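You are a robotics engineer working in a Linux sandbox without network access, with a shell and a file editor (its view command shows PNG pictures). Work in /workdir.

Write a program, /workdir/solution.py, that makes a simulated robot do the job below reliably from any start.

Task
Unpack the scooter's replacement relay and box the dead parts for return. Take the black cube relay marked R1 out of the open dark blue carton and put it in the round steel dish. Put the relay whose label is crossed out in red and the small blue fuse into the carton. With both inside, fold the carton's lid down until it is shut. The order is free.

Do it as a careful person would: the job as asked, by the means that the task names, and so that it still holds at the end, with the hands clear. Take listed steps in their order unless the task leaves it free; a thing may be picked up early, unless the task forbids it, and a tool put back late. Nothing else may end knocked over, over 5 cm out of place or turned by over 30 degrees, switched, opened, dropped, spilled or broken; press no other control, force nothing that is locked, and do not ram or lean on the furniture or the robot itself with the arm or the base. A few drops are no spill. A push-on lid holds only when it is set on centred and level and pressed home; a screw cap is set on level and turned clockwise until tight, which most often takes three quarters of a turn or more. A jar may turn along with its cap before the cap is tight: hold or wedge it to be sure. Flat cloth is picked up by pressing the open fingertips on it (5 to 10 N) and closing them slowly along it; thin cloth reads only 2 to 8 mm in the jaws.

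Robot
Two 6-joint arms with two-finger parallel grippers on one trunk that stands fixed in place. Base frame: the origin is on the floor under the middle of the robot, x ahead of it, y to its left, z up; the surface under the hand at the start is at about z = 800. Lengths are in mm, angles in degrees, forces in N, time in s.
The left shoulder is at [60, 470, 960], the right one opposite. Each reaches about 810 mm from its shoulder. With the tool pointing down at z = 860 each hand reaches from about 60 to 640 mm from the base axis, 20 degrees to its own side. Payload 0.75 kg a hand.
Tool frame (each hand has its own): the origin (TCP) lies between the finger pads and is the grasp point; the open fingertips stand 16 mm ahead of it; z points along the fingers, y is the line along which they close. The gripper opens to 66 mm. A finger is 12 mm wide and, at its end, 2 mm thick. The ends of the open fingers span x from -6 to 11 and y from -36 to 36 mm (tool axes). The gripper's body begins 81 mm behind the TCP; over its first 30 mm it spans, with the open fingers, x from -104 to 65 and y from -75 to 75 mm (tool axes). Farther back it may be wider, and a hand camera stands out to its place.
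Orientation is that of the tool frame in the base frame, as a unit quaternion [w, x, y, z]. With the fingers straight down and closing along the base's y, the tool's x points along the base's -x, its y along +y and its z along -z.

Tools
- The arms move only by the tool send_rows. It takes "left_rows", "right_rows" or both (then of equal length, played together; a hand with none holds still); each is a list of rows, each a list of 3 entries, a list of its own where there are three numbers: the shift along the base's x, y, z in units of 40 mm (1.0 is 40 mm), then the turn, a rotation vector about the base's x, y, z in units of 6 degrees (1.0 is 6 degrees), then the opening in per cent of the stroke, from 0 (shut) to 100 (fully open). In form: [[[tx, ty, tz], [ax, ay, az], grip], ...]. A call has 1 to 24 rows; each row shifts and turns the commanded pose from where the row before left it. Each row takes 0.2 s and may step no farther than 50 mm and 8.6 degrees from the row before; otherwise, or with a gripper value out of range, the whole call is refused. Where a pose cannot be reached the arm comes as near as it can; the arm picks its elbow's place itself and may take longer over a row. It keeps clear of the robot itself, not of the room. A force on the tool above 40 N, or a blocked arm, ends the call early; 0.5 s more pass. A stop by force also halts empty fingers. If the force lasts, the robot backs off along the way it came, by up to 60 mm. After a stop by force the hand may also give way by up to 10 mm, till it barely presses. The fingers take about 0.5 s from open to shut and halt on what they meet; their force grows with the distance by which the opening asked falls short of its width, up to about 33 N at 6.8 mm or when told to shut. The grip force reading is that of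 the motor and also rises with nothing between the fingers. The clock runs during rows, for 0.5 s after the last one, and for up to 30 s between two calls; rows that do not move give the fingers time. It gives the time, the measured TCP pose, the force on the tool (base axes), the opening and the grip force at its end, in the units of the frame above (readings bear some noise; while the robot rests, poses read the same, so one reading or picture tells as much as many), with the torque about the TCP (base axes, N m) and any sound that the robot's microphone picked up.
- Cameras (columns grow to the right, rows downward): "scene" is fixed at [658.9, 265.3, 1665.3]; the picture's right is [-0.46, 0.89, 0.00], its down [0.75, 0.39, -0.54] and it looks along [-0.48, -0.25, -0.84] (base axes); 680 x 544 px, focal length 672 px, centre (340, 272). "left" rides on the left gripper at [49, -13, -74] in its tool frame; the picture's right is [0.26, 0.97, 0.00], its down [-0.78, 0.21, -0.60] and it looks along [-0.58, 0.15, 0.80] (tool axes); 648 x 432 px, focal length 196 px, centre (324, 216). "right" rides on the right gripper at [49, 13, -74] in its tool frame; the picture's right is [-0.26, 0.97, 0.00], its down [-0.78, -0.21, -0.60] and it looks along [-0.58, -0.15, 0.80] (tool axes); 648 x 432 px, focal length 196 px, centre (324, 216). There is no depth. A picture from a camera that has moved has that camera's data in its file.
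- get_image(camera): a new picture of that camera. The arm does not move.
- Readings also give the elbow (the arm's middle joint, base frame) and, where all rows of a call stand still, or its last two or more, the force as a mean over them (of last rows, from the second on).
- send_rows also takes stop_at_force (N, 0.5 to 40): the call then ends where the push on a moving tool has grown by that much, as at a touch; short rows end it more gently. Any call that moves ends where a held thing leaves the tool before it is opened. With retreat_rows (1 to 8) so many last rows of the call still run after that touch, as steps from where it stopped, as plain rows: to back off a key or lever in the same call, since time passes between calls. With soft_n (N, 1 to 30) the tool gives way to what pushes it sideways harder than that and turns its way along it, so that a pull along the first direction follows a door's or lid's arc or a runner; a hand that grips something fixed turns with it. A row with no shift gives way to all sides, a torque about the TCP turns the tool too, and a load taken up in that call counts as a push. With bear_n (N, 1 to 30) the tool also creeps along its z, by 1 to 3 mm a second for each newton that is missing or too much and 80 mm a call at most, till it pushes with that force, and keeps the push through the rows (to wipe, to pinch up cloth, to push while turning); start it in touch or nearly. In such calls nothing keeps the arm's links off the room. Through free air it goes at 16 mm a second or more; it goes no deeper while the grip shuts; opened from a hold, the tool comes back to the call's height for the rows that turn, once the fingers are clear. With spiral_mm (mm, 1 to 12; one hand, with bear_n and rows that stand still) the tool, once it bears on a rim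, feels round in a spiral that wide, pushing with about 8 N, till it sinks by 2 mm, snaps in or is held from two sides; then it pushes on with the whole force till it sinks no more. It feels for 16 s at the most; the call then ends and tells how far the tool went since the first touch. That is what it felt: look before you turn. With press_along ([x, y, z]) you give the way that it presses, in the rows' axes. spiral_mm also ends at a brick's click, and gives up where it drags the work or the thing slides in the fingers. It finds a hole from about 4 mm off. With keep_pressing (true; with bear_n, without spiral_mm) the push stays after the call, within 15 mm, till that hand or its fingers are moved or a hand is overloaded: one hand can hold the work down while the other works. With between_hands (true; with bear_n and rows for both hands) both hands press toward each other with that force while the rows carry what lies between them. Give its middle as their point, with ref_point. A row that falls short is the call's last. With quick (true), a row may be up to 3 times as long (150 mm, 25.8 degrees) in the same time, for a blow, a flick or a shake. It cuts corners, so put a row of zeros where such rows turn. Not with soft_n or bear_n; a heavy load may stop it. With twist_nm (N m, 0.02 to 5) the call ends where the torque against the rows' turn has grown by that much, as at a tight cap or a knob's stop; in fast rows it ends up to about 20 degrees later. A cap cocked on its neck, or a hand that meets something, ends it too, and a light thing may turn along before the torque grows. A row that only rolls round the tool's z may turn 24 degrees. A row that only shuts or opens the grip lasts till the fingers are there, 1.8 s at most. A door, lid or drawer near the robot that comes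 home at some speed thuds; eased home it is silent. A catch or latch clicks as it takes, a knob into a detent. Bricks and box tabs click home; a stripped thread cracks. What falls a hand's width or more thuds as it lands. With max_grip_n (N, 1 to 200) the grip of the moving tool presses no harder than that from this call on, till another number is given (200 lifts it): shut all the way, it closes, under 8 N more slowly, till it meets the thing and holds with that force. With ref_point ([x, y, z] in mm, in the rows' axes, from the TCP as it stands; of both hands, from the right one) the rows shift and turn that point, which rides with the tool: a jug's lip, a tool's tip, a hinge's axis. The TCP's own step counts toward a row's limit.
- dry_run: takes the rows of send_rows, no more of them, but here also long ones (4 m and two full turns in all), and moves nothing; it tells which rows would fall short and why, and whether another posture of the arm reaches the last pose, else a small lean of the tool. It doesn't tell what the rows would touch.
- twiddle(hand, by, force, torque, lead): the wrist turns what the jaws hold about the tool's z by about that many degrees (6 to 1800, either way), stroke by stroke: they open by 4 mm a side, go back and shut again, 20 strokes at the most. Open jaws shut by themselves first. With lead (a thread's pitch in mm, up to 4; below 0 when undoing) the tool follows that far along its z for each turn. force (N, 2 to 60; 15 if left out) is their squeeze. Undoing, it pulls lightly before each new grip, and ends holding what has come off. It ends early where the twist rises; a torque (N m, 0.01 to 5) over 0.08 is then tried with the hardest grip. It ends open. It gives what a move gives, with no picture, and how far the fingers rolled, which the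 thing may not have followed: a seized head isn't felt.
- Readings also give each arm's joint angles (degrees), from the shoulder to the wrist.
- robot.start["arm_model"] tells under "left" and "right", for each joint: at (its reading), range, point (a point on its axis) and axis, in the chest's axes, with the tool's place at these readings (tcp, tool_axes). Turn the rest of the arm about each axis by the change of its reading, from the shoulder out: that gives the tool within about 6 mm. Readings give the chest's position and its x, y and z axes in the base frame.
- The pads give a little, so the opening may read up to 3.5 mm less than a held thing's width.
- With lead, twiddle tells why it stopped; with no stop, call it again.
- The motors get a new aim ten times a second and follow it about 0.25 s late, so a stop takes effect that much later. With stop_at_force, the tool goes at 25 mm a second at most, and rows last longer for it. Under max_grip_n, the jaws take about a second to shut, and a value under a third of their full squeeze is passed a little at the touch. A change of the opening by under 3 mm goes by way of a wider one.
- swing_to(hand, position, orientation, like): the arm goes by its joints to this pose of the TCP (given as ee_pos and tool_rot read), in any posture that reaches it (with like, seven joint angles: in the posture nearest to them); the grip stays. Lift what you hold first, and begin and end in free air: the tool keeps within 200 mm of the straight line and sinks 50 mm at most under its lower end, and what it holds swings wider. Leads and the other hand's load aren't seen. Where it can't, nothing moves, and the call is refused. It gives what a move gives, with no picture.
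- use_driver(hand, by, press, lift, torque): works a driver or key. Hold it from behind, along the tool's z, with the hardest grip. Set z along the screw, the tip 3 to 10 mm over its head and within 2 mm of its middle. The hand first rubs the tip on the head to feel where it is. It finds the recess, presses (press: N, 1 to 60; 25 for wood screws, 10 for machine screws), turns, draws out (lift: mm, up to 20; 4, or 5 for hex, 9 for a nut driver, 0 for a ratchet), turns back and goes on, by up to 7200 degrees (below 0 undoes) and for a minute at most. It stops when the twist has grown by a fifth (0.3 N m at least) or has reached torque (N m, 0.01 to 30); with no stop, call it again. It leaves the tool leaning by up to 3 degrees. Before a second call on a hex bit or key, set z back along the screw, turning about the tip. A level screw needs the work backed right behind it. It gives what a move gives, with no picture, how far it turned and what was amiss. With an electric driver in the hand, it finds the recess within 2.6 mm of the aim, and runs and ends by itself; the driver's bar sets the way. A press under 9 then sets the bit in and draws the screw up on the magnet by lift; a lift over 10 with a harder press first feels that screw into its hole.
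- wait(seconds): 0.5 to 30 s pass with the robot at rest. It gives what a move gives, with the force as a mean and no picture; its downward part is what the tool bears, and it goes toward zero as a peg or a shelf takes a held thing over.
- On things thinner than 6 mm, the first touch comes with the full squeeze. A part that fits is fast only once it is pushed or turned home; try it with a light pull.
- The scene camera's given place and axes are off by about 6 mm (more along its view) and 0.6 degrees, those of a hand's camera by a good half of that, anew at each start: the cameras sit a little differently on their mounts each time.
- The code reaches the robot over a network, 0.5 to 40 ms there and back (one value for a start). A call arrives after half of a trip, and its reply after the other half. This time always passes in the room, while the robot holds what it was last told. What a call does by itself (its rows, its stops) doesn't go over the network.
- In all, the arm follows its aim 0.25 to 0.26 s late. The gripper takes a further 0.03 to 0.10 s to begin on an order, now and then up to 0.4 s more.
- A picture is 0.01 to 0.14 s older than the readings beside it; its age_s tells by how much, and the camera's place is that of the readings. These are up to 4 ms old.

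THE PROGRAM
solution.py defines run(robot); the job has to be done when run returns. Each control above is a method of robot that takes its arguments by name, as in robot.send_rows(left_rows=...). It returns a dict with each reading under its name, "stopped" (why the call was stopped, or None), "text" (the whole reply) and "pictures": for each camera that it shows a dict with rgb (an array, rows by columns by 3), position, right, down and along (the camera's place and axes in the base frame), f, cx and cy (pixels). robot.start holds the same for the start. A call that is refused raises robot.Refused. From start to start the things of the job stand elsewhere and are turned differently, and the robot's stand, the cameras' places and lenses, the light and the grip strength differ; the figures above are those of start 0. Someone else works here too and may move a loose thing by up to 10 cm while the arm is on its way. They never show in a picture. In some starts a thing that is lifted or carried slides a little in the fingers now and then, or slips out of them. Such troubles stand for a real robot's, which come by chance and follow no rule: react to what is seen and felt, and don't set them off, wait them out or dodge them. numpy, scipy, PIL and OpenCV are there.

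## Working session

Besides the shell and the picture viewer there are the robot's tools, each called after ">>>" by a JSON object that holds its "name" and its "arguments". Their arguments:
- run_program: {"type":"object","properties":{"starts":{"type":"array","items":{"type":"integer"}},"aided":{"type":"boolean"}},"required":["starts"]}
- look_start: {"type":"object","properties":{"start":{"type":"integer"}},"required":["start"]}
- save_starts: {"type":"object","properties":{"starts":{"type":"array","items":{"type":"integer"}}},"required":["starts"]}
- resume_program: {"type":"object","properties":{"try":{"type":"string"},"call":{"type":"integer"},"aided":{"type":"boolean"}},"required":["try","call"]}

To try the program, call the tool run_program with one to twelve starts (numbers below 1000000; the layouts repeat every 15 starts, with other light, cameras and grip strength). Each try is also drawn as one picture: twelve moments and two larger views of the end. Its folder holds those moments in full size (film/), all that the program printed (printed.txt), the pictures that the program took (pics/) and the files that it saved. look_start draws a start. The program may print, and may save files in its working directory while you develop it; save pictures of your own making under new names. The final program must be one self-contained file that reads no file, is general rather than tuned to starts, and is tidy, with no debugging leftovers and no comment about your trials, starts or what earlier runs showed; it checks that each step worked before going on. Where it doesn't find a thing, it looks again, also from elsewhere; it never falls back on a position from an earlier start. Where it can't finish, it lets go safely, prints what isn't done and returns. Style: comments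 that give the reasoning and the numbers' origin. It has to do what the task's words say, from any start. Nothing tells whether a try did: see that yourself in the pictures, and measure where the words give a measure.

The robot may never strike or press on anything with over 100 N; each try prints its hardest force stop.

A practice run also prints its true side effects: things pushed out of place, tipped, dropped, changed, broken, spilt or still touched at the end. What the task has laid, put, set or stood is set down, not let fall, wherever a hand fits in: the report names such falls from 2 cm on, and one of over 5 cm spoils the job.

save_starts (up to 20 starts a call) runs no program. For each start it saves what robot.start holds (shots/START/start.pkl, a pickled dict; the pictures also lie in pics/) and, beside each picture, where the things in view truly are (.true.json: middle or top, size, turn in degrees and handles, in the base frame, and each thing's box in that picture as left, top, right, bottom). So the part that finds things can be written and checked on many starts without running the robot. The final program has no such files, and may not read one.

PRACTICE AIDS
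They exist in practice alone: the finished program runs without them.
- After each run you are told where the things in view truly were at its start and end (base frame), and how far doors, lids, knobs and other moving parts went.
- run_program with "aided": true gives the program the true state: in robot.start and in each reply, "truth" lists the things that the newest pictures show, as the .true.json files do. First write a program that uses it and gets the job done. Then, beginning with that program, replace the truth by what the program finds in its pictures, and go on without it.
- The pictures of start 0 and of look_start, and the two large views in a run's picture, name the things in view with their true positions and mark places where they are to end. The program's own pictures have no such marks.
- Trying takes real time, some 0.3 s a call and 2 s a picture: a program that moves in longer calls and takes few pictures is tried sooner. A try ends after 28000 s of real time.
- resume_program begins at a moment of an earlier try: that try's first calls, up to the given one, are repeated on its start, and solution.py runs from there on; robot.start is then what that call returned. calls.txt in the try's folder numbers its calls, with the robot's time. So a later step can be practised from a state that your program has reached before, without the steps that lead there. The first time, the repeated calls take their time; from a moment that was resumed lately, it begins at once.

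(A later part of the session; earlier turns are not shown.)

View /workdir/dev/m1.png

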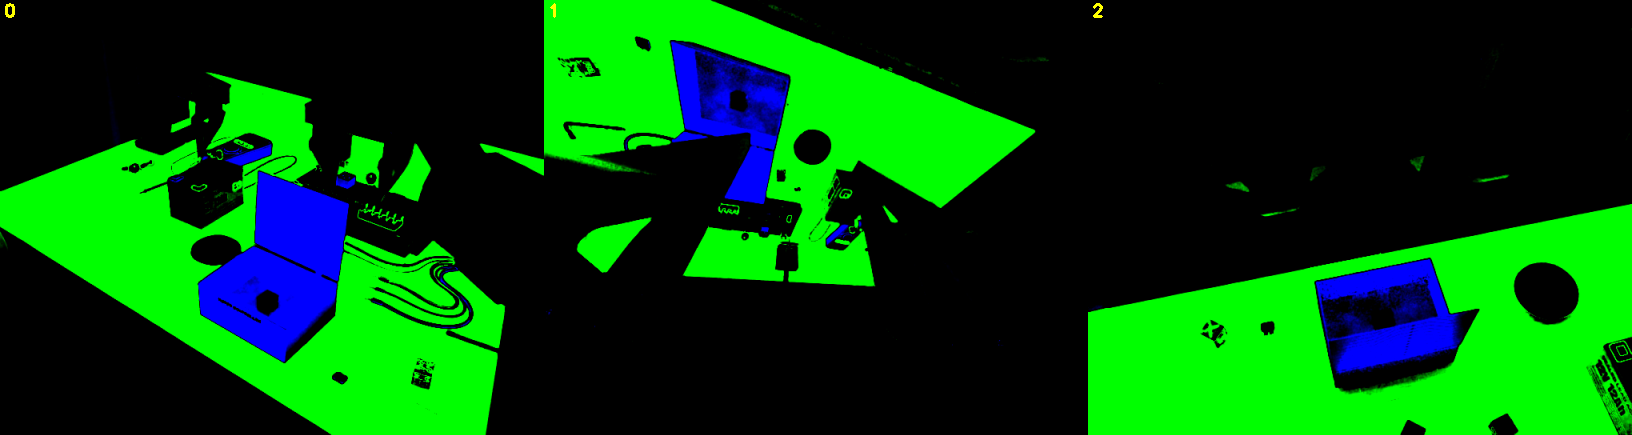

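```bash
cd /workdir && ls -la . src dev runs | head -100 && cat dev/build.sh && cat src/a_head.py
```

```text
.:
total 64
drwxr-xr-x  8 agent agent  4096 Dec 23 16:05 .
drwxr-xr-x 22 root  root   4096 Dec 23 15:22 ..
-rw-r--r--  1 agent agent 28469 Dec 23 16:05 core.py
drwxr-xr-x  3 agent agent  4096 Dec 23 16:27 dev
drwxr-xr-x  2 agent agent  4096 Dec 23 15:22 pics
drwxr-xr-x 10 agent agent  4096 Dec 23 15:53 runs
drwxr-xr-x 42 agent agent  4096 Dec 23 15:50 shots
-rw-r--r--  1 agent agent  1930 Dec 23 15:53 solution.py
drwxr-xr-x  2 agent agent  4096 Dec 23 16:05 src
drwxr-xr-x  3 agent agent  4096 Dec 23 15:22 start0

dev:
total 1464
drwxr-xr-x 3 agent agent    4096 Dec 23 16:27 .
drwxr-xr-x 8 agent agent    4096 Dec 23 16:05 ..
drwxr-xr-x 2 agent agent    4096 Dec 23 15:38 __pycache__
-rwxr-xr-x 1 agent agent      48 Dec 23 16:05 build.sh
-rw-r--r-- 1 agent agent    1490 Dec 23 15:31 camerr.py
-rw-r--r-- 1 agent agent    1891 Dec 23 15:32 lib0.py
-rw-r--r-- 1 agent agent    3353 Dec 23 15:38 lib1.py
-rw-r--r-- 1 agent agent   80992 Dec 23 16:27 m1.png
-rw-r--r-- 1 agent agent 1346779 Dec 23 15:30 m2.png
-rw-r--r-- 1 agent agent     714 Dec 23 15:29 mont.py
-rw-r--r-- 1 agent agent    1205 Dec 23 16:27 t1.py
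-rw-r--r-- 1 agent agent    1381 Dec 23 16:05 t_shots.py
-rw-r--r-- 1 agent agent    1030 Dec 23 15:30 tr.py
-rw-r--r-- 1 agent agent    1139 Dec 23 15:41 v0.py
-rw-r--r-- 1 agent agent    3875 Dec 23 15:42 v1.py
-rw-r--r-- 1 agent agent    2254 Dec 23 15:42 v2.py
-rw-r--r-- 1 agent agent    3340 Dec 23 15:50 v3.py
-rw-r--r-- 1 agent agent    1477 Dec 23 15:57 v4.py
-rw-r--r-- 1 agent agent    1066 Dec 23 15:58 v5.py

runs:
total 40
drwxr-xr-x 10 agent agent 4096 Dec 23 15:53 .
drwxr-xr-x  8 agent agent 4096 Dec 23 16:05 ..
drwxr-xr-x  3 agent agent 4096 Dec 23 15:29 002_start1
drwxr-xr-x  4 agent agent 4096 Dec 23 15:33 003_start6
drwxr-xr-x  4 agent agent 4096 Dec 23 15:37 004_start11
drwxr-xr-x  4 agent agent 4096 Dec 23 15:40 005_start0
drwxr-xr-x  4 agent agent 4096 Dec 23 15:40 005_start1
drwxr-xr-x  4 agent agent 4096 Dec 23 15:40 005_start13
drwxr-xr-x  4 agent agent 4096 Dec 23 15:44 006_start1
drwxr-xr-x  4 agent agent 4096 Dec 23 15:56 008_start9

src:
total 44
drwxr-xr-x 2 agent agent  4096 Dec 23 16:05 .
drwxr-xr-x 8 agent agent  4096 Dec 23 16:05 ..
-rw-r--r-- 1 agent agent  5962 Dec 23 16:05 a_head.py
-rw-r--r-- 1 agent agent 21146 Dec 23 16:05 b_vision.py
-rw-r--r-- 1 agent agent  1361 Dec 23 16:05 c_arm.py
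#!/bin/bash
cd /workdir; cat src/*.py > core.py
"""Unpack relay R1 into the steel dish, box the crossed-out relay and the fuse, shut the carton.

The arms' readings are several degrees off, so each arm first calibrates itself by looking at the
carton and at its own fingers.  Everything is then found in pictures, looked at again just before
the hand gets there, and set down by touch.  Lengths are in mm, angles in degrees, forces in N.
"""
import functools
import itertools
from collections import namedtuple

import cv2
import numpy as np
from scipy.ndimage import map_coordinates
from scipy.optimize import least_squares
from scipy.spatial.transform import Rotation

TABLE = 800.0                        # height of the bench top
AREA = ((200, 640), (-440, 480))     # the part of the bench that the hands can work on (x, y)

# Sizes of the things of the job.
CARTON_HALF = (75.0, 95.0, 36.5)     # 150 deep, 190 wide, 73 high; the hinge is on the far side
CARTON_WALL, CARTON_FLOOR, LID_HEIGHT, LID_LENGTH = 3.0, 4.0, 74.0, 150.0
DISH_RADIUS, DISH_HEIGHT, DISH_FLOOR = 51.0, 23.0, 3.0
RELAY_HALF = np.array([14.25, 15.25, 14.0])   # the black body ...
RELAY_PINS = 11.0                             # ... and the pins that it stands on
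FUSE_SIZE = (19.0, 12.0, 5.0)                 # the blue body, lying flat, without its blades

NEW_RELAY, DEAD_RELAY, FUSE = "relay R1", "crossed-out relay", "blue fuse"
UP = np.array([0.0, 0.0, 1.0])


# ---------------------------------------------------------------------------------- geometry

def rot(vector):
    """Rotation matrix of a rotation vector in degrees."""
    return cv2.Rodrigues(np.radians(np.asarray(vector, float)))[0]


def rotvec(matrix):
    return np.degrees(Rotation.from_matrix(matrix).as_rotvec())


def unit(v):
    return v / np.maximum(np.linalg.norm(v, axis=-1, keepdims=True), 1e-9)


def wrap(angle, period=360.0):
    return (angle + period / 2) % period - period / 2


def ramp(value, zero, one):
    """A soft threshold: 0 at `zero`, 1 at `one`."""
    return np.clip((value - zero) / (one - zero), 0.0, 1.0)


def grid(*axes):
    """All combinations of the axes' values, one to a row."""
    return np.stack(np.meshgrid(*axes, indexing="ij"), -1).reshape(-1, len(axes)).astype(float)


def span(half, step):
    return np.arange(-half, half + step / 2, step)


def lay_out(points, poses):
    """The points (n, 3) turned about z and shifted for each pose (x, y, yaw): (poses, n, 3)."""
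    c, s = np.cos(np.radians(poses[:, 2:3])), np.sin(np.radians(poses[:, 2:3]))
    x, y, z = points.T
    return np.stack([poses[:, 0:1] + c * x - s * y, poses[:, 1:2] + s * x + c * y, z + 0 * c], -1)


@functools.lru_cache(None)
def box_edges(half, step):
    """Points along the edges of a box round the origin, and the edges' directions there."""
    points, directions = [], []
    for k in range(3):
        n = int(2 * half[k] / step)
        for a, b in itertools.product((-1, 1), repeat=2):
            edge = np.c_[(np.arange(n) + 0.5) / max(n, 1) * 2 - 1, np.full(n, a), np.full(n, b)]
            points.append(np.roll(edge, k, axis=1) * half)
            directions.append(np.tile(np.eye(3)[k], (n, 1)))
    return np.concatenate(points), np.concatenate(directions)


class Box(namedtuple("Box", "middle axes half")):
    @classmethod
    def between(cls, low, high):
        low, high = np.array(low, float), np.array(high, float)
        return cls((low + high) / 2, np.eye(3), tuple((high - low) / 2))

    def distance(self, points):
        out = np.abs((points - self.middle) @ self.axes) - self.half
        return np.linalg.norm(np.maximum(out, 0), axis=-1) + np.minimum(out.max(-1), 0)

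    def hit_by(self, origin, rays):
        start, way = (origin - self.middle) @ self.axes, rays @ self.axes + 1e-12
        a, b = (-start - self.half) / way, (-start + self.half) / way
        return np.maximum(a, b).min(-1) > np.maximum(np.minimum(a, b).max(-1), 0)

    def edges(self, step):
        points, directions = box_edges(self.half, step)
        return self.middle + points @ self.axes.T, directions @ self.axes.T


class Carton(namedtuple("Carton", "x y yaw lid")):
    """The carton's place; its own x points to the hinge, and `lid` is 0 when shut."""

    def at(self, x, y, z):
        return np.array([self.x, self.y, TABLE]) + rot(self.yaw * UP) @ (x, y, z)

    def local(self, point):
        return (np.asarray(point) - self.at(0, 0, 0)) @ rot(self.yaw * UP)

    def holds(self, point):
        return bool(np.all(np.abs(self.local(point)[:2]) < CARTON_HALF[:2]))

    def lid_box(self):
        axes = rot(self.yaw * UP) @ rot([0, self.lid, 0])
        hinge = self.at(CARTON_HALF[0], 0, LID_HEIGHT)
        return Box(hinge - axes[:, 0] * LID_LENGTH / 2, axes, (LID_LENGTH / 2, CARTON_HALF[1], 1.0))

    def outside(self):
        """The carton as a picture shows it: one block and the lid."""
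        return [Box(self.at(0, 0, CARTON_HALF[2]), rot(self.yaw * UP), CARTON_HALF), self.lid_box()]

    def walls(self):
        (a, b, h), t, axes = CARTON_HALF, CARTON_WALL / 2, rot(self.yaw * UP)
        return ([Box(self.at(s * (a - t), 0, h), axes, (t, b, h)) for s in (-1, 1)]
                + [Box(self.at(0, s * (b - t), h), axes, (a, t, h)) for s in (-1, 1)]
                + [self.lid_box()])

    def edges(self, step=6):
        return [np.concatenate(part) for part in zip(*(box.edges(step) for box in self.outside()))]


class Thing(namedtuple("Thing", "name foot yaw posture score")):
    """A relay or the fuse: `foot` is the point of its support under the middle of its body."""

    @property
    def height(self):
        return FUSE_SIZE[2] if self.name == FUSE else relay_height(self.posture)

    def box(self):
        # 22 mm covers the body and, on any side, most of the pins or blades.
        half = 17.0 if self.posture == "upright" else 13.0 if self.name == FUSE else 22.0
        return Box(self.foot + UP * self.height / 2, rot(self.yaw * UP), (half, half, self.height / 2))
```

```bash
cd /workdir && cat src/b_vision.py
```

```text
# ---------------------------------------------------------------------------------- pictures

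class View:
    """A picture with its camera.  Colours are taken relative to the bench's wood, which is in
    every picture; that takes out the camera's brightness and colour cast."""

    def __init__(self, picture):
        self.given_place = np.array(picture["position"], float)
        self.given_axes = Rotation.from_matrix(
            np.c_[picture["right"], picture["down"], picture["along"]]).as_matrix()
        self.place, self.axes = self.given_place, self.given_axes
        self.f = picture["f"]
        self.centre = np.array([picture["cx"], picture["cy"]]) - 0.5
        # The 6 grey levels keep the grain of dark parts out of the colour ratios.
        log = np.log(cv2.GaussianBlur(np.asarray(picture["rgb"], np.float32), (0, 0), 0.6) + 6)
        r, g, b = log.transpose(2, 0, 1)
        brown = (r - b > 0.12) & (r - g > 0.02) & (r - g < 0.45) & (g - b > 0.04) & (g > np.log(70))
        log -= np.median(log[brown], 0) if brown.sum() > 500 else np.log([200, 170, 145])
        # light: 0 on wood, under -1 on the carton and the fingers.
        # blue: 0 on wood, 0.4 on grey or black, 0.6 to 1 on the carton, over 1 on the fuse.
        self.light, self.blue = log.mean(2), log[..., 2] - log[..., 0]
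        self.rgb = np.exp(log)
        self.wood = ramp(np.abs(self.blue), 0.28, 0.18) * ramp(self.light, -1.2, -0.9)
        self.card = ramp(self.blue, 0.52, 0.68) * ramp(self.light, -0.4, -0.7)

    def correct(self, error):
        """Apply a fixed camera's error: a turn and a shift."""
        self.axes, self.place = rot(error[:3]) @ self.given_axes, self.given_place + error[3:]

    def project(self, points):
        q = (points - self.place) @ self.axes
        return q[..., :2] / np.maximum(q[..., 2:], 1e-3) * self.f + self.centre

    def rays(self, pixels):
        flat = (pixels - self.centre) / self.f
        return np.concatenate([flat, np.ones_like(flat[..., :1])], -1) @ self.axes.T

    def on_level(self, pixels, z):
        """Where the pixels' rays meet the level plane at height z."""
        rays = self.rays(pixels)
        return self.place + rays * (z - self.place[2]) / np.minimum(rays[..., 2:], -1e-3)

    def shows(self, pixels, margin=2):
        return np.all((pixels > margin) & (pixels < 2 * self.centre - margin), -1)

    def grain(self, point):
        """The size of a pixel at that point, in mm."""
        return max((point - self.place) @ self.axes[:, 2], 30.0) / self.f

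    def normals(self, points, directions):
        """The points' pixels, and there the unit vectors across the lines through them."""
        pixels = self.project(points)
        along = unit(self.project(points + directions) - pixels)
        return pixels, np.c_[along[:, 1], -along[:, 0]]

    def find_edges(self, pixels, normals, inside, reach):
        """Search up to `reach` pixels along each normal for the step from a dark thing, where the
        map `inside` is 1, out to something bright.  Gives which were found, and where."""
        steps = span(reach + 4, 0.5)
        line = pixels[:, None] + normals[:, None] * steps[:, None]
        light, inner = sample(self.light, line), sample(inside, line)
        outer = ramp(light, -1.0, -0.7) * ramp(sample(self.blue, line), 0.6, 0.4)
        # The two sides are judged 3 and 4 px from the step, beyond the blur; the slope over 2 px.
        slope = np.exp(light[:, 10:-6]) - np.exp(light[:, 6:-10])
        steps = steps[8:-8]
        score = (np.minimum(inner[:, :-16], inner[:, 2:-14]) * np.minimum(outer[:, 16:], outer[:, 14:-2])
                 * slope * np.exp(-0.5 * (steps / reach) ** 2))
        rows, best = np.arange(len(pixels)), score[:, 1:-1].argmax(1) + 1
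        a, b, c = (slope[rows, best + k] for k in (-1, 0, 1))
        peak = steps[best] + 0.5 * np.clip(0.5 * (a - c) / np.minimum(a - 2 * b + c, -1e-6), -1, 1)
        return score[rows, best] > 0.08, pixels + normals * peak[:, None]


class HandView(View):
    """A hand camera's picture, with the arm's readings at that moment."""

    def __init__(self, picture, reading):
        super().__init__(picture)
        self.reading = reading
        self.correct(np.zeros(12))

    def correct(self, error):
        """Apply an arm's error: six joint offsets, then the camera's turn and shift on the hand."""
        r = self.reading
        self.tcp, self.tool = r.corrected(error)
        self.axes = self.tool @ rot(error[6:9]) @ r.tool.T @ self.given_axes
        self.place = self.tcp + self.tool @ (r.tool.T @ (self.given_place - r.tcp) + error[9:])

    def finger_edges(self):
        points, directions = finger_outline(round(self.reading.width))
        return self.tcp + points @ self.tool.T, directions @ self.tool.T


def sample(image, pixels):
    """The image's values at the pixels, 0 outside it."""
    if image.ndim == 3:
        return np.stack([sample(image[..., k], pixels) for k in range(image.shape[2])], -1)
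    return map_coordinates(image, [pixels[..., 1], pixels[..., 0]], order=1)


@functools.lru_cache(None)
def finger_outline(width):
    """Points on the edges of the fingers that the hand's camera sees against the bench, and their
    directions (tool frame): the back edge, the tip and the outer front edge.  The corners were
    triangulated from hand pictures at several openings."""
    points, directions = [], []
    for a, b, n in (((-25.5, 6.7, -50), (-1.6, 0.1, 16.5), 16), ((-1.6, 0.1, 16.5), (7.9, 0.1, 16.5), 5),
                    ((7.9, 3.2, 16.5), (19.7, 26.6, -40), 16)):
        line = np.linspace(a, b, n + 2)[1:-1] + (0, width / 2, 0)
        for side in (1, -1):
            points.append(line * (1, side, 1))
            directions.append(np.tile(unit(np.subtract(b, a)) * (side, 1, side), (n, 1)))
    return np.concatenate(points), np.concatenate(directions)


# ---------------------------------------------------------------------------------- the carton

def carton_outline(view, carton):
    """Which of the carton's edge points lie on its outline in this view; their pixels and the
    outward normals there."""
    pixels, normals = view.normals(*carton.edges())
    ahead, behind = (np.any([box.hit_by(view.place, view.rays(pixels + side * normals))
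                             for box in carton.outside()], 0) for side in (0.3, -0.3))
    index = np.flatnonzero((ahead != behind) & view.shows(pixels, 5))
    return index, pixels[index], np.where(ahead[:, None], -normals, normals)[index]


def match_carton(view, carton, reach):
    """Pairs the carton's outline with edges in the picture: indices, normals and found pixels."""
    index, pixels, normals = carton_outline(view, carton)
    found, targets = view.find_edges(pixels, normals, view.card, reach)
    return index[found], normals[found], targets[found]


def match_fingers(view, reach):
    pixels, normals = view.normals(*view.finger_edges())
    found, targets = view.find_edges(pixels, normals, (view.light < -0.8) * (1 - view.card), reach)
    return np.flatnonzero(found), normals[found], targets[found]


def edge_errors(view, points, match):
    index, normals, targets = match
    return ((view.project(points[index]) - targets) * normals).sum(1)


def carton_support(view, carton):
    """How many outline points speak for this place of the carton, and how many against it: wood
    inside the outline or card outside it.  Hidden ones count for neither."""
    _, pixels, normals = carton_outline(view, carton)
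    inner, outer = pixels - 4 * normals, pixels + 4 * normals
    against = (sample(view.wood, inner) > 0.5) | (sample(view.card, outer) > 0.8)
    support = (sample(view.card, inner) > 0.5) & (sample(view.light, outer) > -0.8) & ~against
    return int(support.sum()), int(against.sum())


def carton_fits(views, carton, least=25):
    counts = np.array([carton_support(view, carton) for view in views])
    return counts[:, 0].sum() >= least and bool(np.all(counts[:, 1] <= 4 + 0.25 * counts[:, 0]))


def guess_carton(views, lid):
    """Search the bench for the place at which the carton's edges all fall on dark blue."""
    points = Carton(0, 0, 0, lid).edges(18)[0]
    points[:, :2] *= 0.95   # a little inside the outline, so that a coarse step still scores
    maps = [cv2.GaussianBlur(view.card - view.wood, (0, 0), 2) for view in views]

    def best(poses):
        laid = lay_out(points, poses)
        return poses[sum(sample(m, view.project(laid)).sum(1) for m, view in zip(maps, views)).argmax()]

    pose = best(grid(np.arange(240, 580, 12), span(300, 12), span(45, 15)))
    return Carton(*best(pose + grid(span(16, 4), span(16, 4), span(12, 3))), lid)


def fit_carton(views, carton, reaches=(16, 8, 4, 3)):
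    """Refine the carton's place and lid angle in views whose cameras are known."""
    start = np.array(carton)
    for reach in reaches:
        matches = [match_carton(view, carton, reach) for view in views]

        def errors(x):
            points = Carton(*x).edges()[0]
            return np.concatenate([edge_errors(view, points, m) for view, m in zip(views, matches)]
                                  + [(x - start) / (10, 10, 4, 4)])

        carton = Carton(*least_squares(errors, carton, loss="cauchy", f_scale=max(reach / 6, 0.7)).x)
    return carton


def calibrate(scene, views, carton):
    """Fit the carton's place, the scene camera's error and one arm's error to the outlines of the
    carton and the fingers.  Gives the three, and leaves the views corrected."""
    # How far each may be off: the carton's guess; the scene camera (0.6 degrees, 6 mm); the joints
    # (the wrist's most); the hand camera (a good half of the scene camera's).
    spread = np.r_[30, 30, 8, 10, [0.6] * 3, [6] * 3, 1, 1, 1.5, 3, 3, 4, [0.35] * 3, [4] * 3]
    x = start = np.r_[carton, np.zeros(18)]

    def apply(x):
        scene.correct(x[4:10])
        for view in views:
            view.correct(x[10:])
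        return Carton(*x[:4])

    for reach in (36, 28, 16, 8, 4, 3):   # 6 degrees of error are some 30 px
        carton = apply(x)
        outlines = [match_carton(view, carton, reach) for view in [scene] + views]
        fingers = [match_fingers(view, min(reach, 16)) for view in views]

        def errors(x):
            points = apply(x).edges()[0]
            return np.concatenate(
                [edge_errors(view, points, m) for view, m in zip([scene] + views, outlines)]
                + [edge_errors(view, view.finger_edges()[0], m) for view, m in zip(views, fingers)])

        def weighed(x):
            # Stray edges count for little (Cauchy's loss), the bounds above in full.
            e, scale = errors(x), max(reach / 6, 0.7)
            return np.r_[np.sign(e) * scale * np.sqrt(np.log1p((e / scale) ** 2)), 2 * (x - start) / spread]

        x = least_squares(weighed, x, x_scale=spread, max_nfev=12).x
    return apply(x), x[4:10], x[10:]


# ---------------------------------------------------------------------------------- the dish

def find_dish(view):
    """The foot of the steel dish's middle, or None: a grey disc of the rim's size with wood round
    it.  Part of it may be hidden or outside the picture, but none of it may be wood."""
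    steel = ramp(np.abs(view.blue - 0.4), 0.26, 0.16) * ramp(view.light, -1.3, -0.9)
    turn = np.radians(np.arange(0, 360, 10))
    ring = lambda r: np.c_[r * np.cos(turn), r * np.sin(turn), np.full(len(turn), TABLE + DISH_HEIGHT)]

    def best(places, slack):
        look = lambda image, r: sample(image, view.project(ring(r) + places[:, None] * (1, 1, 0)))
        rim = look(steel, DISH_RADIUS - slack) * look(view.wood, DISH_RADIUS + slack) * look(steel, 38)
        score = rim.mean(1) - look(view.wood, DISH_RADIUS - slack).mean(1) - 2 * look(view.wood, 25).mean(1)
        return places[score.argmax()], score.max()

    place, score = best(grid(*(np.arange(*ends, 6) for ends in AREA), [TABLE]), 7)
    place, _ = best(place + grid(span(9, 1.5), span(9, 1.5), [0]), 2.5)
    return (place, score) if score > 0.33 else None


# ---------------------------------------------------------------------------------- the fuse

def find_fuse(view, floor_at):
    """Bright blue patches of the fuse's size that lie alone, the best first.  The blue wire is too
    long, and the blue parts of the tester and the battery don't lie on wood or card."""
    strength = (view.rgb[..., 2] - view.rgb[..., 0]) * ramp(view.blue, 0.65, 0.85)
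    count, labels, stats, middles = cv2.connectedComponentsWithStats((strength > 0.42).astype(np.uint8))
    found = []
    for k in np.flatnonzero(stats[1:, cv2.CC_STAT_AREA] >= 12) + 1:
        floor = floor_at(view.on_level(middles[k], TABLE))
        rows, columns = np.nonzero(labels == k)
        # Half of the patch's full strength marks its true border, however blurred it is.
        core = strength[rows, columns] > 0.5 * np.percentile(strength[rows, columns], 90)
        pixels = np.c_[columns, rows][core].astype(float)
        points = view.on_level(pixels, floor + FUSE_SIZE[2] / 2)
        middle = points.mean(0)
        if not (view.shows(pixels).all() and in_area(middle)):
            continue
        spread, axes = np.linalg.eigh(np.cov(points[:, :2].T))
        short, long = np.sqrt(12 * np.maximum(spread, 1e-6))   # a strip of length l has variance l^2 / 12
        turn = np.radians(np.arange(0, 360, 15))
        around = view.project(middle + 24 * np.c_[np.cos(turn), np.sin(turn), 0 * turn])
        alone = sample(view.wood if floor == TABLE else view.light < -0.5, around).mean()
        # Seen aslant, its sides add up to 4 mm to the top's outline.
        misfit = np.hypot((long - FUSE_SIZE[0] - 1.5) / 6, (short - FUSE_SIZE[1] - 1.5) / 5.5)
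        score = np.exp(-misfit ** 2) * ramp(alone, 0.15, 0.5)
        if score > 0.35:
            yaw = np.degrees(np.arctan2(axes[1, 0], axes[0, 0]))   # its x runs along the short side
            found.append(Thing(FUSE, np.r_[middle[:2], floor], yaw, "flat", score))
    return sorted(found, key=lambda thing: -thing.score)


def in_area(point):
    return all(low < value < high for value, (low, high) in zip(point, AREA))


# ---------------------------------------------------------------------------------- the relays

@functools.lru_cache(None)
def label(name, face):
    """The print on a relay's top or side, at 4 px a mm round the face's middle, as two channels:
    white ink and red ink.  The boxes (left, top, right, bottom in mm) were measured in pictures."""
    ink = np.zeros((176, 176, 2), np.float32)
    pixel = lambda *mm: tuple(int(round(88 + 4 * v)) for v in mm)

    def write(text, box, weight):
        sheet = np.zeros((100, 400), np.uint8)
        cv2.putText(sheet, text, (20, 75), cv2.FONT_HERSHEY_SIMPLEX, 2, 255, weight)
        x, y, w, h = cv2.boundingRect(sheet)
        left, top, right, bottom = pixel(*box)
        ink[top:bottom, left:right, 0] = cv2.resize(
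            sheet[y:y + h, x:x + w], (right - left, bottom - top), interpolation=cv2.INTER_AREA) / 255

    def cross(top, bottom, weight):
        for side in (-1, 1):
            cv2.line(ink, pixel(10.2 * side, top), pixel(-10.2 * side, bottom), (0.15, 0.9), weight)

    number = "R1" if name == NEW_RELAY else "R3"
    if face == "top":
        write("RELAY", (-10.3, -11.6, 10.3, -7.1), 9)
        write("12V 40A", (-10.3, -4.4, 10.3, -0.6), 6)
        write(number, (-5.2, 7.1, 5.2, 13.1), 10)
        cv2.rectangle(ink, pixel(-9.4, 1.7), pixel(-2.0, 5.3), (0.8, 0), 2)
        cv2.polylines(ink, [np.array([pixel(0, 5.3), pixel(3, 5.3), pixel(8, 1.3)])], False, (0.8, 0), 2)
        if name == DEAD_RELAY:
            cross(-12.5, 6.0, 10)
    else:   # reads upright when the pins point up
        write(number, (-8.2, -7.4, 8.2, 3.1), 10)
        write("12V 40A", (-9.8, 6.9, 9.8, 10.4), 5)
        if name == DEAD_RELAY:
            cross(4.2, 10.6, 8)
    return ink


def blurred_label(name, face, blur):
    return cv2.GaussianBlur(label(name, face), (0, 0), 4 * blur)


# The body's attitude for each way of resting; a lying relay's pins point along its own -x.
POSTURES = {"upright": np.eye(3), "lying": rot([0, 90, 0]), "inverted": rot([180, 0, 0])}


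def relay_height(posture):
    """Height of the body's upper face over the support."""
    return {"upright": 2 * RELAY_HALF[2] + RELAY_PINS, "lying": RELAY_HALF[:2].sum(),
            "inverted": 2 * RELAY_HALF[2]}[posture]


def relay_faces(posture, floor):
    """The printed faces of a relay at the origin: kind, middle, and the print's right and down."""
    turn = POSTURES[posture]
    middle = UP * (floor + relay_height(posture) - RELAY_HALF[2])
    faces = [("side", middle + turn @ (normal * RELAY_HALF), turn @ np.cross(normal, UP), turn @ UP)
             for normal in np.array([[1.0, 0, 0], [0, 1, 0], [-1, 0, 0], [0, -1, 0]])]
    if posture == "upright":   # on a lying relay the top's print may be turned any of four ways
        faces.append(("top", middle + UP * RELAY_HALF[2], np.array([1.0, 0, 0]), np.array([0, -1.0, 0])))
    return faces


def ink_of(view, blur):
    """The picture as white ink and red ink; grey has 0.85 of the wood's ratio of red to green."""
    red, green = view.rgb[..., 0] / 0.85, view.rgb[..., 1]
    return cv2.GaussianBlur(np.dstack([green, red - green]), (0, 0), max(blur, 0.3))


def fit_relay(view, name, posture, pose, floor):
    """Move a relay's pose (x, y, yaw) till its labels agree best with the picture.  The score is
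    their correlation, each face weighted by the area that it shows."""
    grain = view.grain(np.r_[pose[:2], floor + 30])
    spots = grid(span(12.8, 1.6), span(12.8, 1.6))
    for step, blur in ((2.0, 1.4), (1.0, 1.0), (0.4, 0.6)):
        ink = ink_of(view, blur / grain)
        poses = pose + grid(span(2 * step, step), span(2 * step, step), span(6 * step, 3 * step))
        total, areas = 0.0, 0.0
        for face, middle, right, down in relay_faces(posture, floor):
            here, outside = lay_out(np.array([middle, middle + np.cross(down, right)]), pose[None])[0]
            area = (outside - here) @ unit(view.place - here)
            if area < 0.25:
                continue
            points = middle + spots[:, :1] * right + spots[:, 1:] * down
            seen = sample(ink, view.project(lay_out(points, poses)))
            drawn = sample(blurred_label(name, face, np.hypot(blur, 0.9 * grain)), 87.5 + 4 * spots)
            seen, drawn = seen - seen.mean(1, keepdims=True), drawn - drawn.mean(0)
            # The added 0.02 of contrast keeps mere grain from correlating.
            size = np.sqrt(((seen ** 2).sum((1, 2)) + len(spots) * 0.02 ** 2) * (drawn ** 2).sum())
            total, areas = total + area ** 2 * (seen * drawn).sum((1, 2)) / size, areas + area ** 2
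        score = total / max(areas, 0.3) + np.zeros(len(poses))
        pose = poses[score.argmax()]
    return Thing(name, np.r_[pose[:2], floor], pose[2], posture, score.max())


def find_relay(view, name, floor_at, area=AREA):
    """Relays with this one's label, the best first.  The picture is laid flat at the height of a
    relay's upper face and searched for that face's print at every turn."""
    xs, ys = (np.arange(*ends, 1.5) for ends in area)
    spots = grid(span(15, 1.5), span(15, 1.5))
    disc = (np.hypot(*spots.T) < 14.3).astype(np.float32).reshape(21, 21)
    grain = view.grain(np.r_[np.clip(view.place[:2], *np.transpose(area)), TABLE + 35])
    ink = ink_of(view, 1.2 / grain)
    sweep = lambda image, kernel: cv2.filter2D(image, -1, kernel, borderType=cv2.BORDER_REPLICATE)
    found = []
    for posture in ("upright", "lying"):
        face, middle, right, down = max(relay_faces(posture, TABLE + 2), key=lambda f: f[1][2])
        pixels = view.project(grid(xs, ys, middle[2:])).reshape(len(xs), len(ys), 2)
        flat = sample(ink, pixels)
        spread = (sweep(flat ** 2, disc) - sweep(flat, disc) ** 2 / disc.sum()).sum(2)
        spread = np.sqrt(np.maximum(spread, 0) + disc.sum() * 0.03 ** 2)
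        print_ = blurred_label(name, face, np.hypot(1.2, 0.9 * grain))
        yaws, scores = np.arange(0, 360, 15), []
        for yaw in yaws:
            axes = rot(yaw * UP) @ np.c_[right, down]
            drawn = sample(print_, 87.5 + 4 * spots @ axes[:2]).reshape(21, 21, 2)
            drawn = (drawn - drawn[disc > 0].mean(0)) * disc[..., None]
            scores.append(sum(sweep(flat[..., k], drawn[..., k]) for k in (0, 1)) / np.linalg.norm(drawn))
        # A label has no wood in it.
        bare = ramp(sweep(sample(view.wood, pixels), disc) / disc.sum(), 0.55, 0.3)
        score, turn = np.max(scores, 0) / spread * bare * view.shows(pixels), np.argmax(scores, 0)
        for _ in range(4):
            i, j = np.unravel_index(score.argmax(), score.shape)
            if score[i, j] < 0.45:
                break
            place = np.array([xs[i], ys[j], TABLE])
            found.append(fit_relay(view, name, posture, np.r_[place[:2], yaws[turn[i, j]]], floor_at(place)))
            score[max(i - 6, 0):i + 7, max(j - 6, 0):j + 7] = 0
    return sorted(found, key=lambda thing: -thing.score)
```

```bash
cd /workdir && cat src/c_arm.py dev/lib1.py dev/t_shots.py dev/tr.py dev/mont.py; cat solution.py
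```

```text
# ---------------------------------------------------------------------------------- the arms

class Reading:
    """What a reply tells about one arm."""

    def __init__(self, reply, side, model):
        w, x, y, z = reply[side + "_tool_rot"]
        self.tcp = np.array(reply[side + "_ee_pos"], float)
        self.tool = Rotation.from_quat([x, y, z, w]).as_matrix()
        self.width = float(reply[side + "_gripper_width"])
        self.lift = float(reply[side + "_force"][2])
        # Each joint's axis, and how far a degree about it moves the tool (joint 2 is a dummy).
        turn, shift, axes, points = np.eye(3), np.array(reply["chest position"], float), [], []
        for j in (0, 1, 3, 4, 5, 6):
            axes.append(turn @ model["axis"][j])
            points.append(turn @ model["point"][j] + shift)
            step = rot(axes[-1] * (reply[side + "_joint angles"][j] - model["at"][j]))
            turn, shift = step @ turn, step @ (shift - points[-1]) + points[-1]
        self.joint_axes = np.array(axes)
        self.joint_levers = np.radians(np.cross(axes, self.tcp - np.array(points)))
        self.shoulder = points[1]

    def corrected(self, error):
        """The tool's true place and attitude, given the joints' offsets."""
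        return self.tcp + error[:6] @ self.joint_levers, rot(error[:6] @ self.joint_axes) @ self.tool


import numpy as np, pickle, os
from scipy.spatial.transform import Rotation as Ro
np.set_printoptions(precision=1,suppress=True,linewidth=200)
def unit(v): v=np.asarray(v,float); return v/np.linalg.norm(v)
def rot(w): return Ro.from_rotvec(np.radians(w)).as_matrix()
def rotvec(R): return np.degrees(Ro.from_matrix(R).as_rotvec())
def wrap(a,p=360): return (a+p/2)%p-p/2
DOWN=np.diag([1.,-1,-1])
def att(heading,lean=0,side=0):
    return rot([0,0,heading])@rot([side,-lean,0])@DOWN
def split(R):
    z=R[:,2]; ax=np.cross([0,0,-1.],z); s=np.linalg.norm(ax)
    tilt=ax/max(s,1e-9)*np.degrees(np.arctan2(s,-z[2])); x=rot(-tilt)@R[:,0]
    return tilt,np.degrees(np.arctan2(x[1],x[0]))
class Arm:
    def __init__(s,robot,side):
        s.r=robot;s.side=side;s.grip=100;s.take(robot.start)
        s.S=np.array(robot.start['chest position'])+[60,470 if side=='left' else -470,0]
    def take(s,rep):
        s.rep=rep;s.p=np.array(rep[s.side+'_ee_pos']);q=rep[s.side+'_tool_rot'];s.R=Ro.from_quat([*q[1:],q[0]]).as_matrix()
    def posture(s,p,R):
        v=p-200*R[:,2]-s.S;r=np.linalg.norm(v);az=np.arctan2(v[1],v[0])
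        el=np.arcsin(v[2]/r)-np.arccos(np.clip((r*r+300**2-306**2)/(600*r),-1,1))
        f=np.array([np.cos(el)*np.cos(az),np.cos(el)*np.sin(az),np.sin(el)])
        pitch=np.degrees(np.arccos(f@R[:,2]));ax=unit(np.cross(f,R[:,2]))
        return r,pitch,np.degrees(np.arctan2(ax@R[:,0],ax@R[:,1])),np.degrees(az)
    def show(s,tag,tp=None):
        r=s.rep;k=s.side
        print(f"{tag} t{r['t']} p{s.p} e{s.p-tp if tp is not None else ''} F{r[k+'_force']} w{r[k+'_gripper_width']} g{r[k+'_grip_force']} j{r[k+'_joint angles']} {np.array(s.posture(s.p,s.R))} {r['stopped'] or ''}",[l for l in r['text'].split('\n') if not l.startswith(('left_','right_','t:','chest','left joints','right joints'))] or '')
    def unwound(s,p,R):
        t,h=split(R);_,_,roll,az=s.posture(p,R);return t,h+360*round((az-180-roll-h)/360)
    def go(s,p=None,R=None,step=30,grip=None,tag='',tol=None,**kw):
        p=s.p if p is None else np.array(p,float);R=s.R if R is None else R
        if grip is not None:s.grip=grip
        for it in range(5 if tol else 1):
            t0,h0=s.unwound(s.p,s.R);t1,h1=s.unwound(p,R)
            n=int(max(1,np.ceil(np.linalg.norm(p-s.p)/step),np.ceil((abs(h1-h0)+np.linalg.norm(t1-t0))/8)))
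            Rs=[rot(t0+(t1-t0)*u)@att(h0+(h1-h0)*u) for u in np.linspace(0,1,n+1)]
            rows=[[list((p-s.p)/n/40),list(rotvec(b@a.T)/6),s.grip] for a,b in zip(Rs,Rs[1:])]
            for i in range(0,len(rows),24):
                rep=s.r.send_rows(**{s.side+'_rows':rows[i:i+24]},**kw);s.take(rep)
                if rep['stopped']:break
            s.show(tag,p)
            if rep['stopped'] or not tol or np.linalg.norm(s.p-p)<tol:break
        return rep
    def jaws(s,g,**kw):
        s.grip=g;s.take(s.r.send_rows(**{s.side+'_rows':[[[0,0,0],[0,0,0],g]]},**kw));s.show('jaws')
    def snap(s,tag='',cam=None):
        cam=cam or s.side
        rep=s.r.get_image(camera=cam)
        pickle.dump(dict(s.rep,pictures=rep['pictures'],truth=rep.get('truth')),open(f'snap_{_n[0]:03d}_{cam}_{tag}.pkl','wb'));_n[0]+=1
        return rep
def thing(rep,name):
    for t in rep['truth']:
        if t['name']==name and 'centre' in t and not(name=='relay' and t['centre'][0]>500 and t['tilt']>150): return t
_n=[0]
import sys,time;sys.path.insert(0,'/workdir');sys.path.insert(0,'/workdir/dev')
from core import *
import pickle
from tr import truth
np.set_printoptions(precision=1,suppress=True,linewidth=200)
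def one(s):
    d=pickle.load(open(f'shots/{s}/start.pkl','rb'));T=truth(s)
    sc=View(d['pictures']['scene']);H=[HandView(d['pictures'][k],Reading(d,k,d['arm_model'][k])) for k in('left','right')]
    t=time.time();c=guess_carton([sc]+H,95);g=np.array(c)
    c,se,er=calibrate(sc,H[:1],c);tc=T['controller carton']['centre']
    o=f"{s:2} guess{g[:3]-[*tc[:2],0]} cal{np.array(c)-[*tc[:2],0,95]} {[carton_support(v,c) for v in (sc,H[0])]}"
    off=np.array(c[:2])-tc[:2]
    fl=lambda p:TABLE+4*c.holds(p)
    def show(L,n): return ' '.join(f"[{'*' if np.linalg.norm(x.foot[:2]-off-T[n]['centre'][:2])<15 else ''}{x.posture[0]}{x.score:.2f}]" for x in L[:3])
    for v in (sc,H[0]):
        di=find_dish(v);o+=f"\n      dish {(np.linalg.norm(di[0][:2]-off-T['steel dish']['centre'][:2]).round(0),di[1].round(2)) if di else None} fuse {show(find_fuse(v,fl),'blown fuse')} R3 {show(find_relay(v,DEAD_RELAY,fl),'crossed-out relay')} R1 {show(find_relay(v,NEW_RELAY,fl),'relay')}"
    return o.replace('np.float64','')+f' {time.time()-t:.0f}s'
if __name__=='__main__':
    from multiprocessing import Pool
    for o in Pool(2).imap(one,range(int(sys.argv[1]),int(sys.argv[2]))): print(o)
import json,pickle,numpy as np
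def truth(s):
    out={}
    for c in ('scene','left','right'):
        for t in json.load(open(f'shots/{s}/pics/000_{c}.true.json'))['things']:
            k=t['name']
            if 'top' in t: k+=' floor'
            if k=='relay' and t['tilt']>90: k='relay@%d'%t['centre'][0]
            out[k]=t
    return out
if __name__=='__main__':
  for s in range(20):
    T=truth(s); d=pickle.load(open(f'shots/{s}/start.pkl','rb'))
    print(s,' | '.join(f"{k[:7]} {T[k]['centre']} {T[k].get('yaw')} {T[k].get('tilt',T[k].get('now'))}" for k in ('relay','crossed-out relay','blown fuse','steel dish','controller carton','carton lid') if k in T).replace('.0',''))
    print('     ',[ (k,v.get('centre')) for k,v in T.items() if k not in ('relay','crossed-out relay','blown fuse','steel dish','controller carton','carton lid','controller carton floor') and 'lug' not in k and 'wire' not in k], d['pictures']['scene']['position'],d['pictures']['scene']['f'],d['pictures']['left']['f'],d['chest position'])
import sys,cv2,numpy as np
def mont(files,cols,out,scale=1,labels=None):
    ims=[cv2.imread(f) if isinstance(f,str) else f for f in files]
    ims=[cv2.resize(i,None,fx=scale,fy=scale,interpolation=cv2.INTER_AREA if scale<1 else cv2.INTER_CUBIC) for i in ims]
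    h=max(i.shape[0] for i in ims);w=max(i.shape[1] for i in ims)
    rows=(len(ims)+cols-1)//cols
    M=np.zeros((rows*h,cols*w,3),np.uint8)
    for k,i in enumerate(ims):
        r,c=divmod(k,cols);M[r*h:r*h+i.shape[0],c*w:c*w+i.shape[1]]=i
        cv2.putText(M,str(labels[k] if labels else k),(c*w+4,r*h+16),0,0.55,(0,255,255),2)
    cv2.imwrite(out,M)
if __name__=='__main__':
    mont(sys.argv[4:],int(sys.argv[2]),sys.argv[1],float(sys.argv[3]))
import sys; sys.path.insert(0,'/workdir/dev')
from lib1 import *
def run(robot):
    out=sys.stdout;sys.stdout=open('log.txt','w',buffering=1)
    L=Arm(robot,'left');R=Arm(robot,'right')
    c=np.array(thing(robot.start,'controller carton')['centre']);c[2]=0
    R.go([250,-300,1080],att(-90,0),tag='away')
    L.go([230,250,1080],att(90,0),tag='turn')
    L.go([300,200,900],att(0,0),tag='turn',grip=50)
    def rows(A,d,n,tag,**kw):
        A.take(robot.send_rows(**{A.side+'_rows':[[list(np.array(d)/40),[0,0,0],A.grip]]*n},**kw));A.show(tag)
    L.go([300,200,845],tag='low',step=15)
    for i in range(12): rows(L,[0,0,-3.5],1,'step')
    for i in range(5): rows(L,[0,0,3.5],1,'up')
    L.go([300,200,870],tag='up');L.go([300,200,835],tag='low',step=15)
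    rows(L,[0,0,-3],12,'stop4',stop_at_force=4);rows(L,[0,0,0],3,'still')
    rows(L,[0,0,0],3,'still')
    rows(L,[0,0,10],3,'up30')
    rows(L,[0,0,-7],3,'dn21')
    rows(L,[0,0,0],10,'bear2',bear_n=2);rows(L,[0,0,0],3,'still')
    rows(L,[0,0,10],3,'up30')
    L.go([300,200,1060],tag='up',grip=0)
    y=c[1]+65
    def lid(tag):
        rep=robot.get_image(camera='scene');print('   lid',[(t['now'],t['pivot']) for t in rep['truth'] if t['name']=='carton lid'])
    L.go([c[0]+120,y+130,1050],att(0,0,-25),tag='beside')
    L.go([c[0]+125,y+100,1010],att(0,0,-25),tag='beside',tol=4)
    L.go([c[0]+125,y,1010],att(0,0,-25),tag='behind',tol=4);lid('')
    for th in (90,80,70,55,40,25,12,5,0,-3):
        t=np.radians(th);side=-25*max(th,0)/90
        Rr=att(0,0,side);tip=np.array([c[0]+75-125*np.cos(t)+10*np.sin(t),c[1]+20+45*max(th,0)/90,875+125*np.sin(t)])
        L.go(tip-16*Rr[:,2],Rr,tag=f'th{th}',step=8);lid('')
    L.go(L.p+[0,0,60],tag='off');robot.wait(seconds=3);lid('')
    L.go([c[0],c[1]+170,930],att(0,0),tag='side');L.go([c[0]-30,c[1]+150,850],tag='side',tol=4)
    for i in range(8): rows(L,[0,-5,0],2,'push')
    lid('')
    L.go(L.p+[0,40,0])
```

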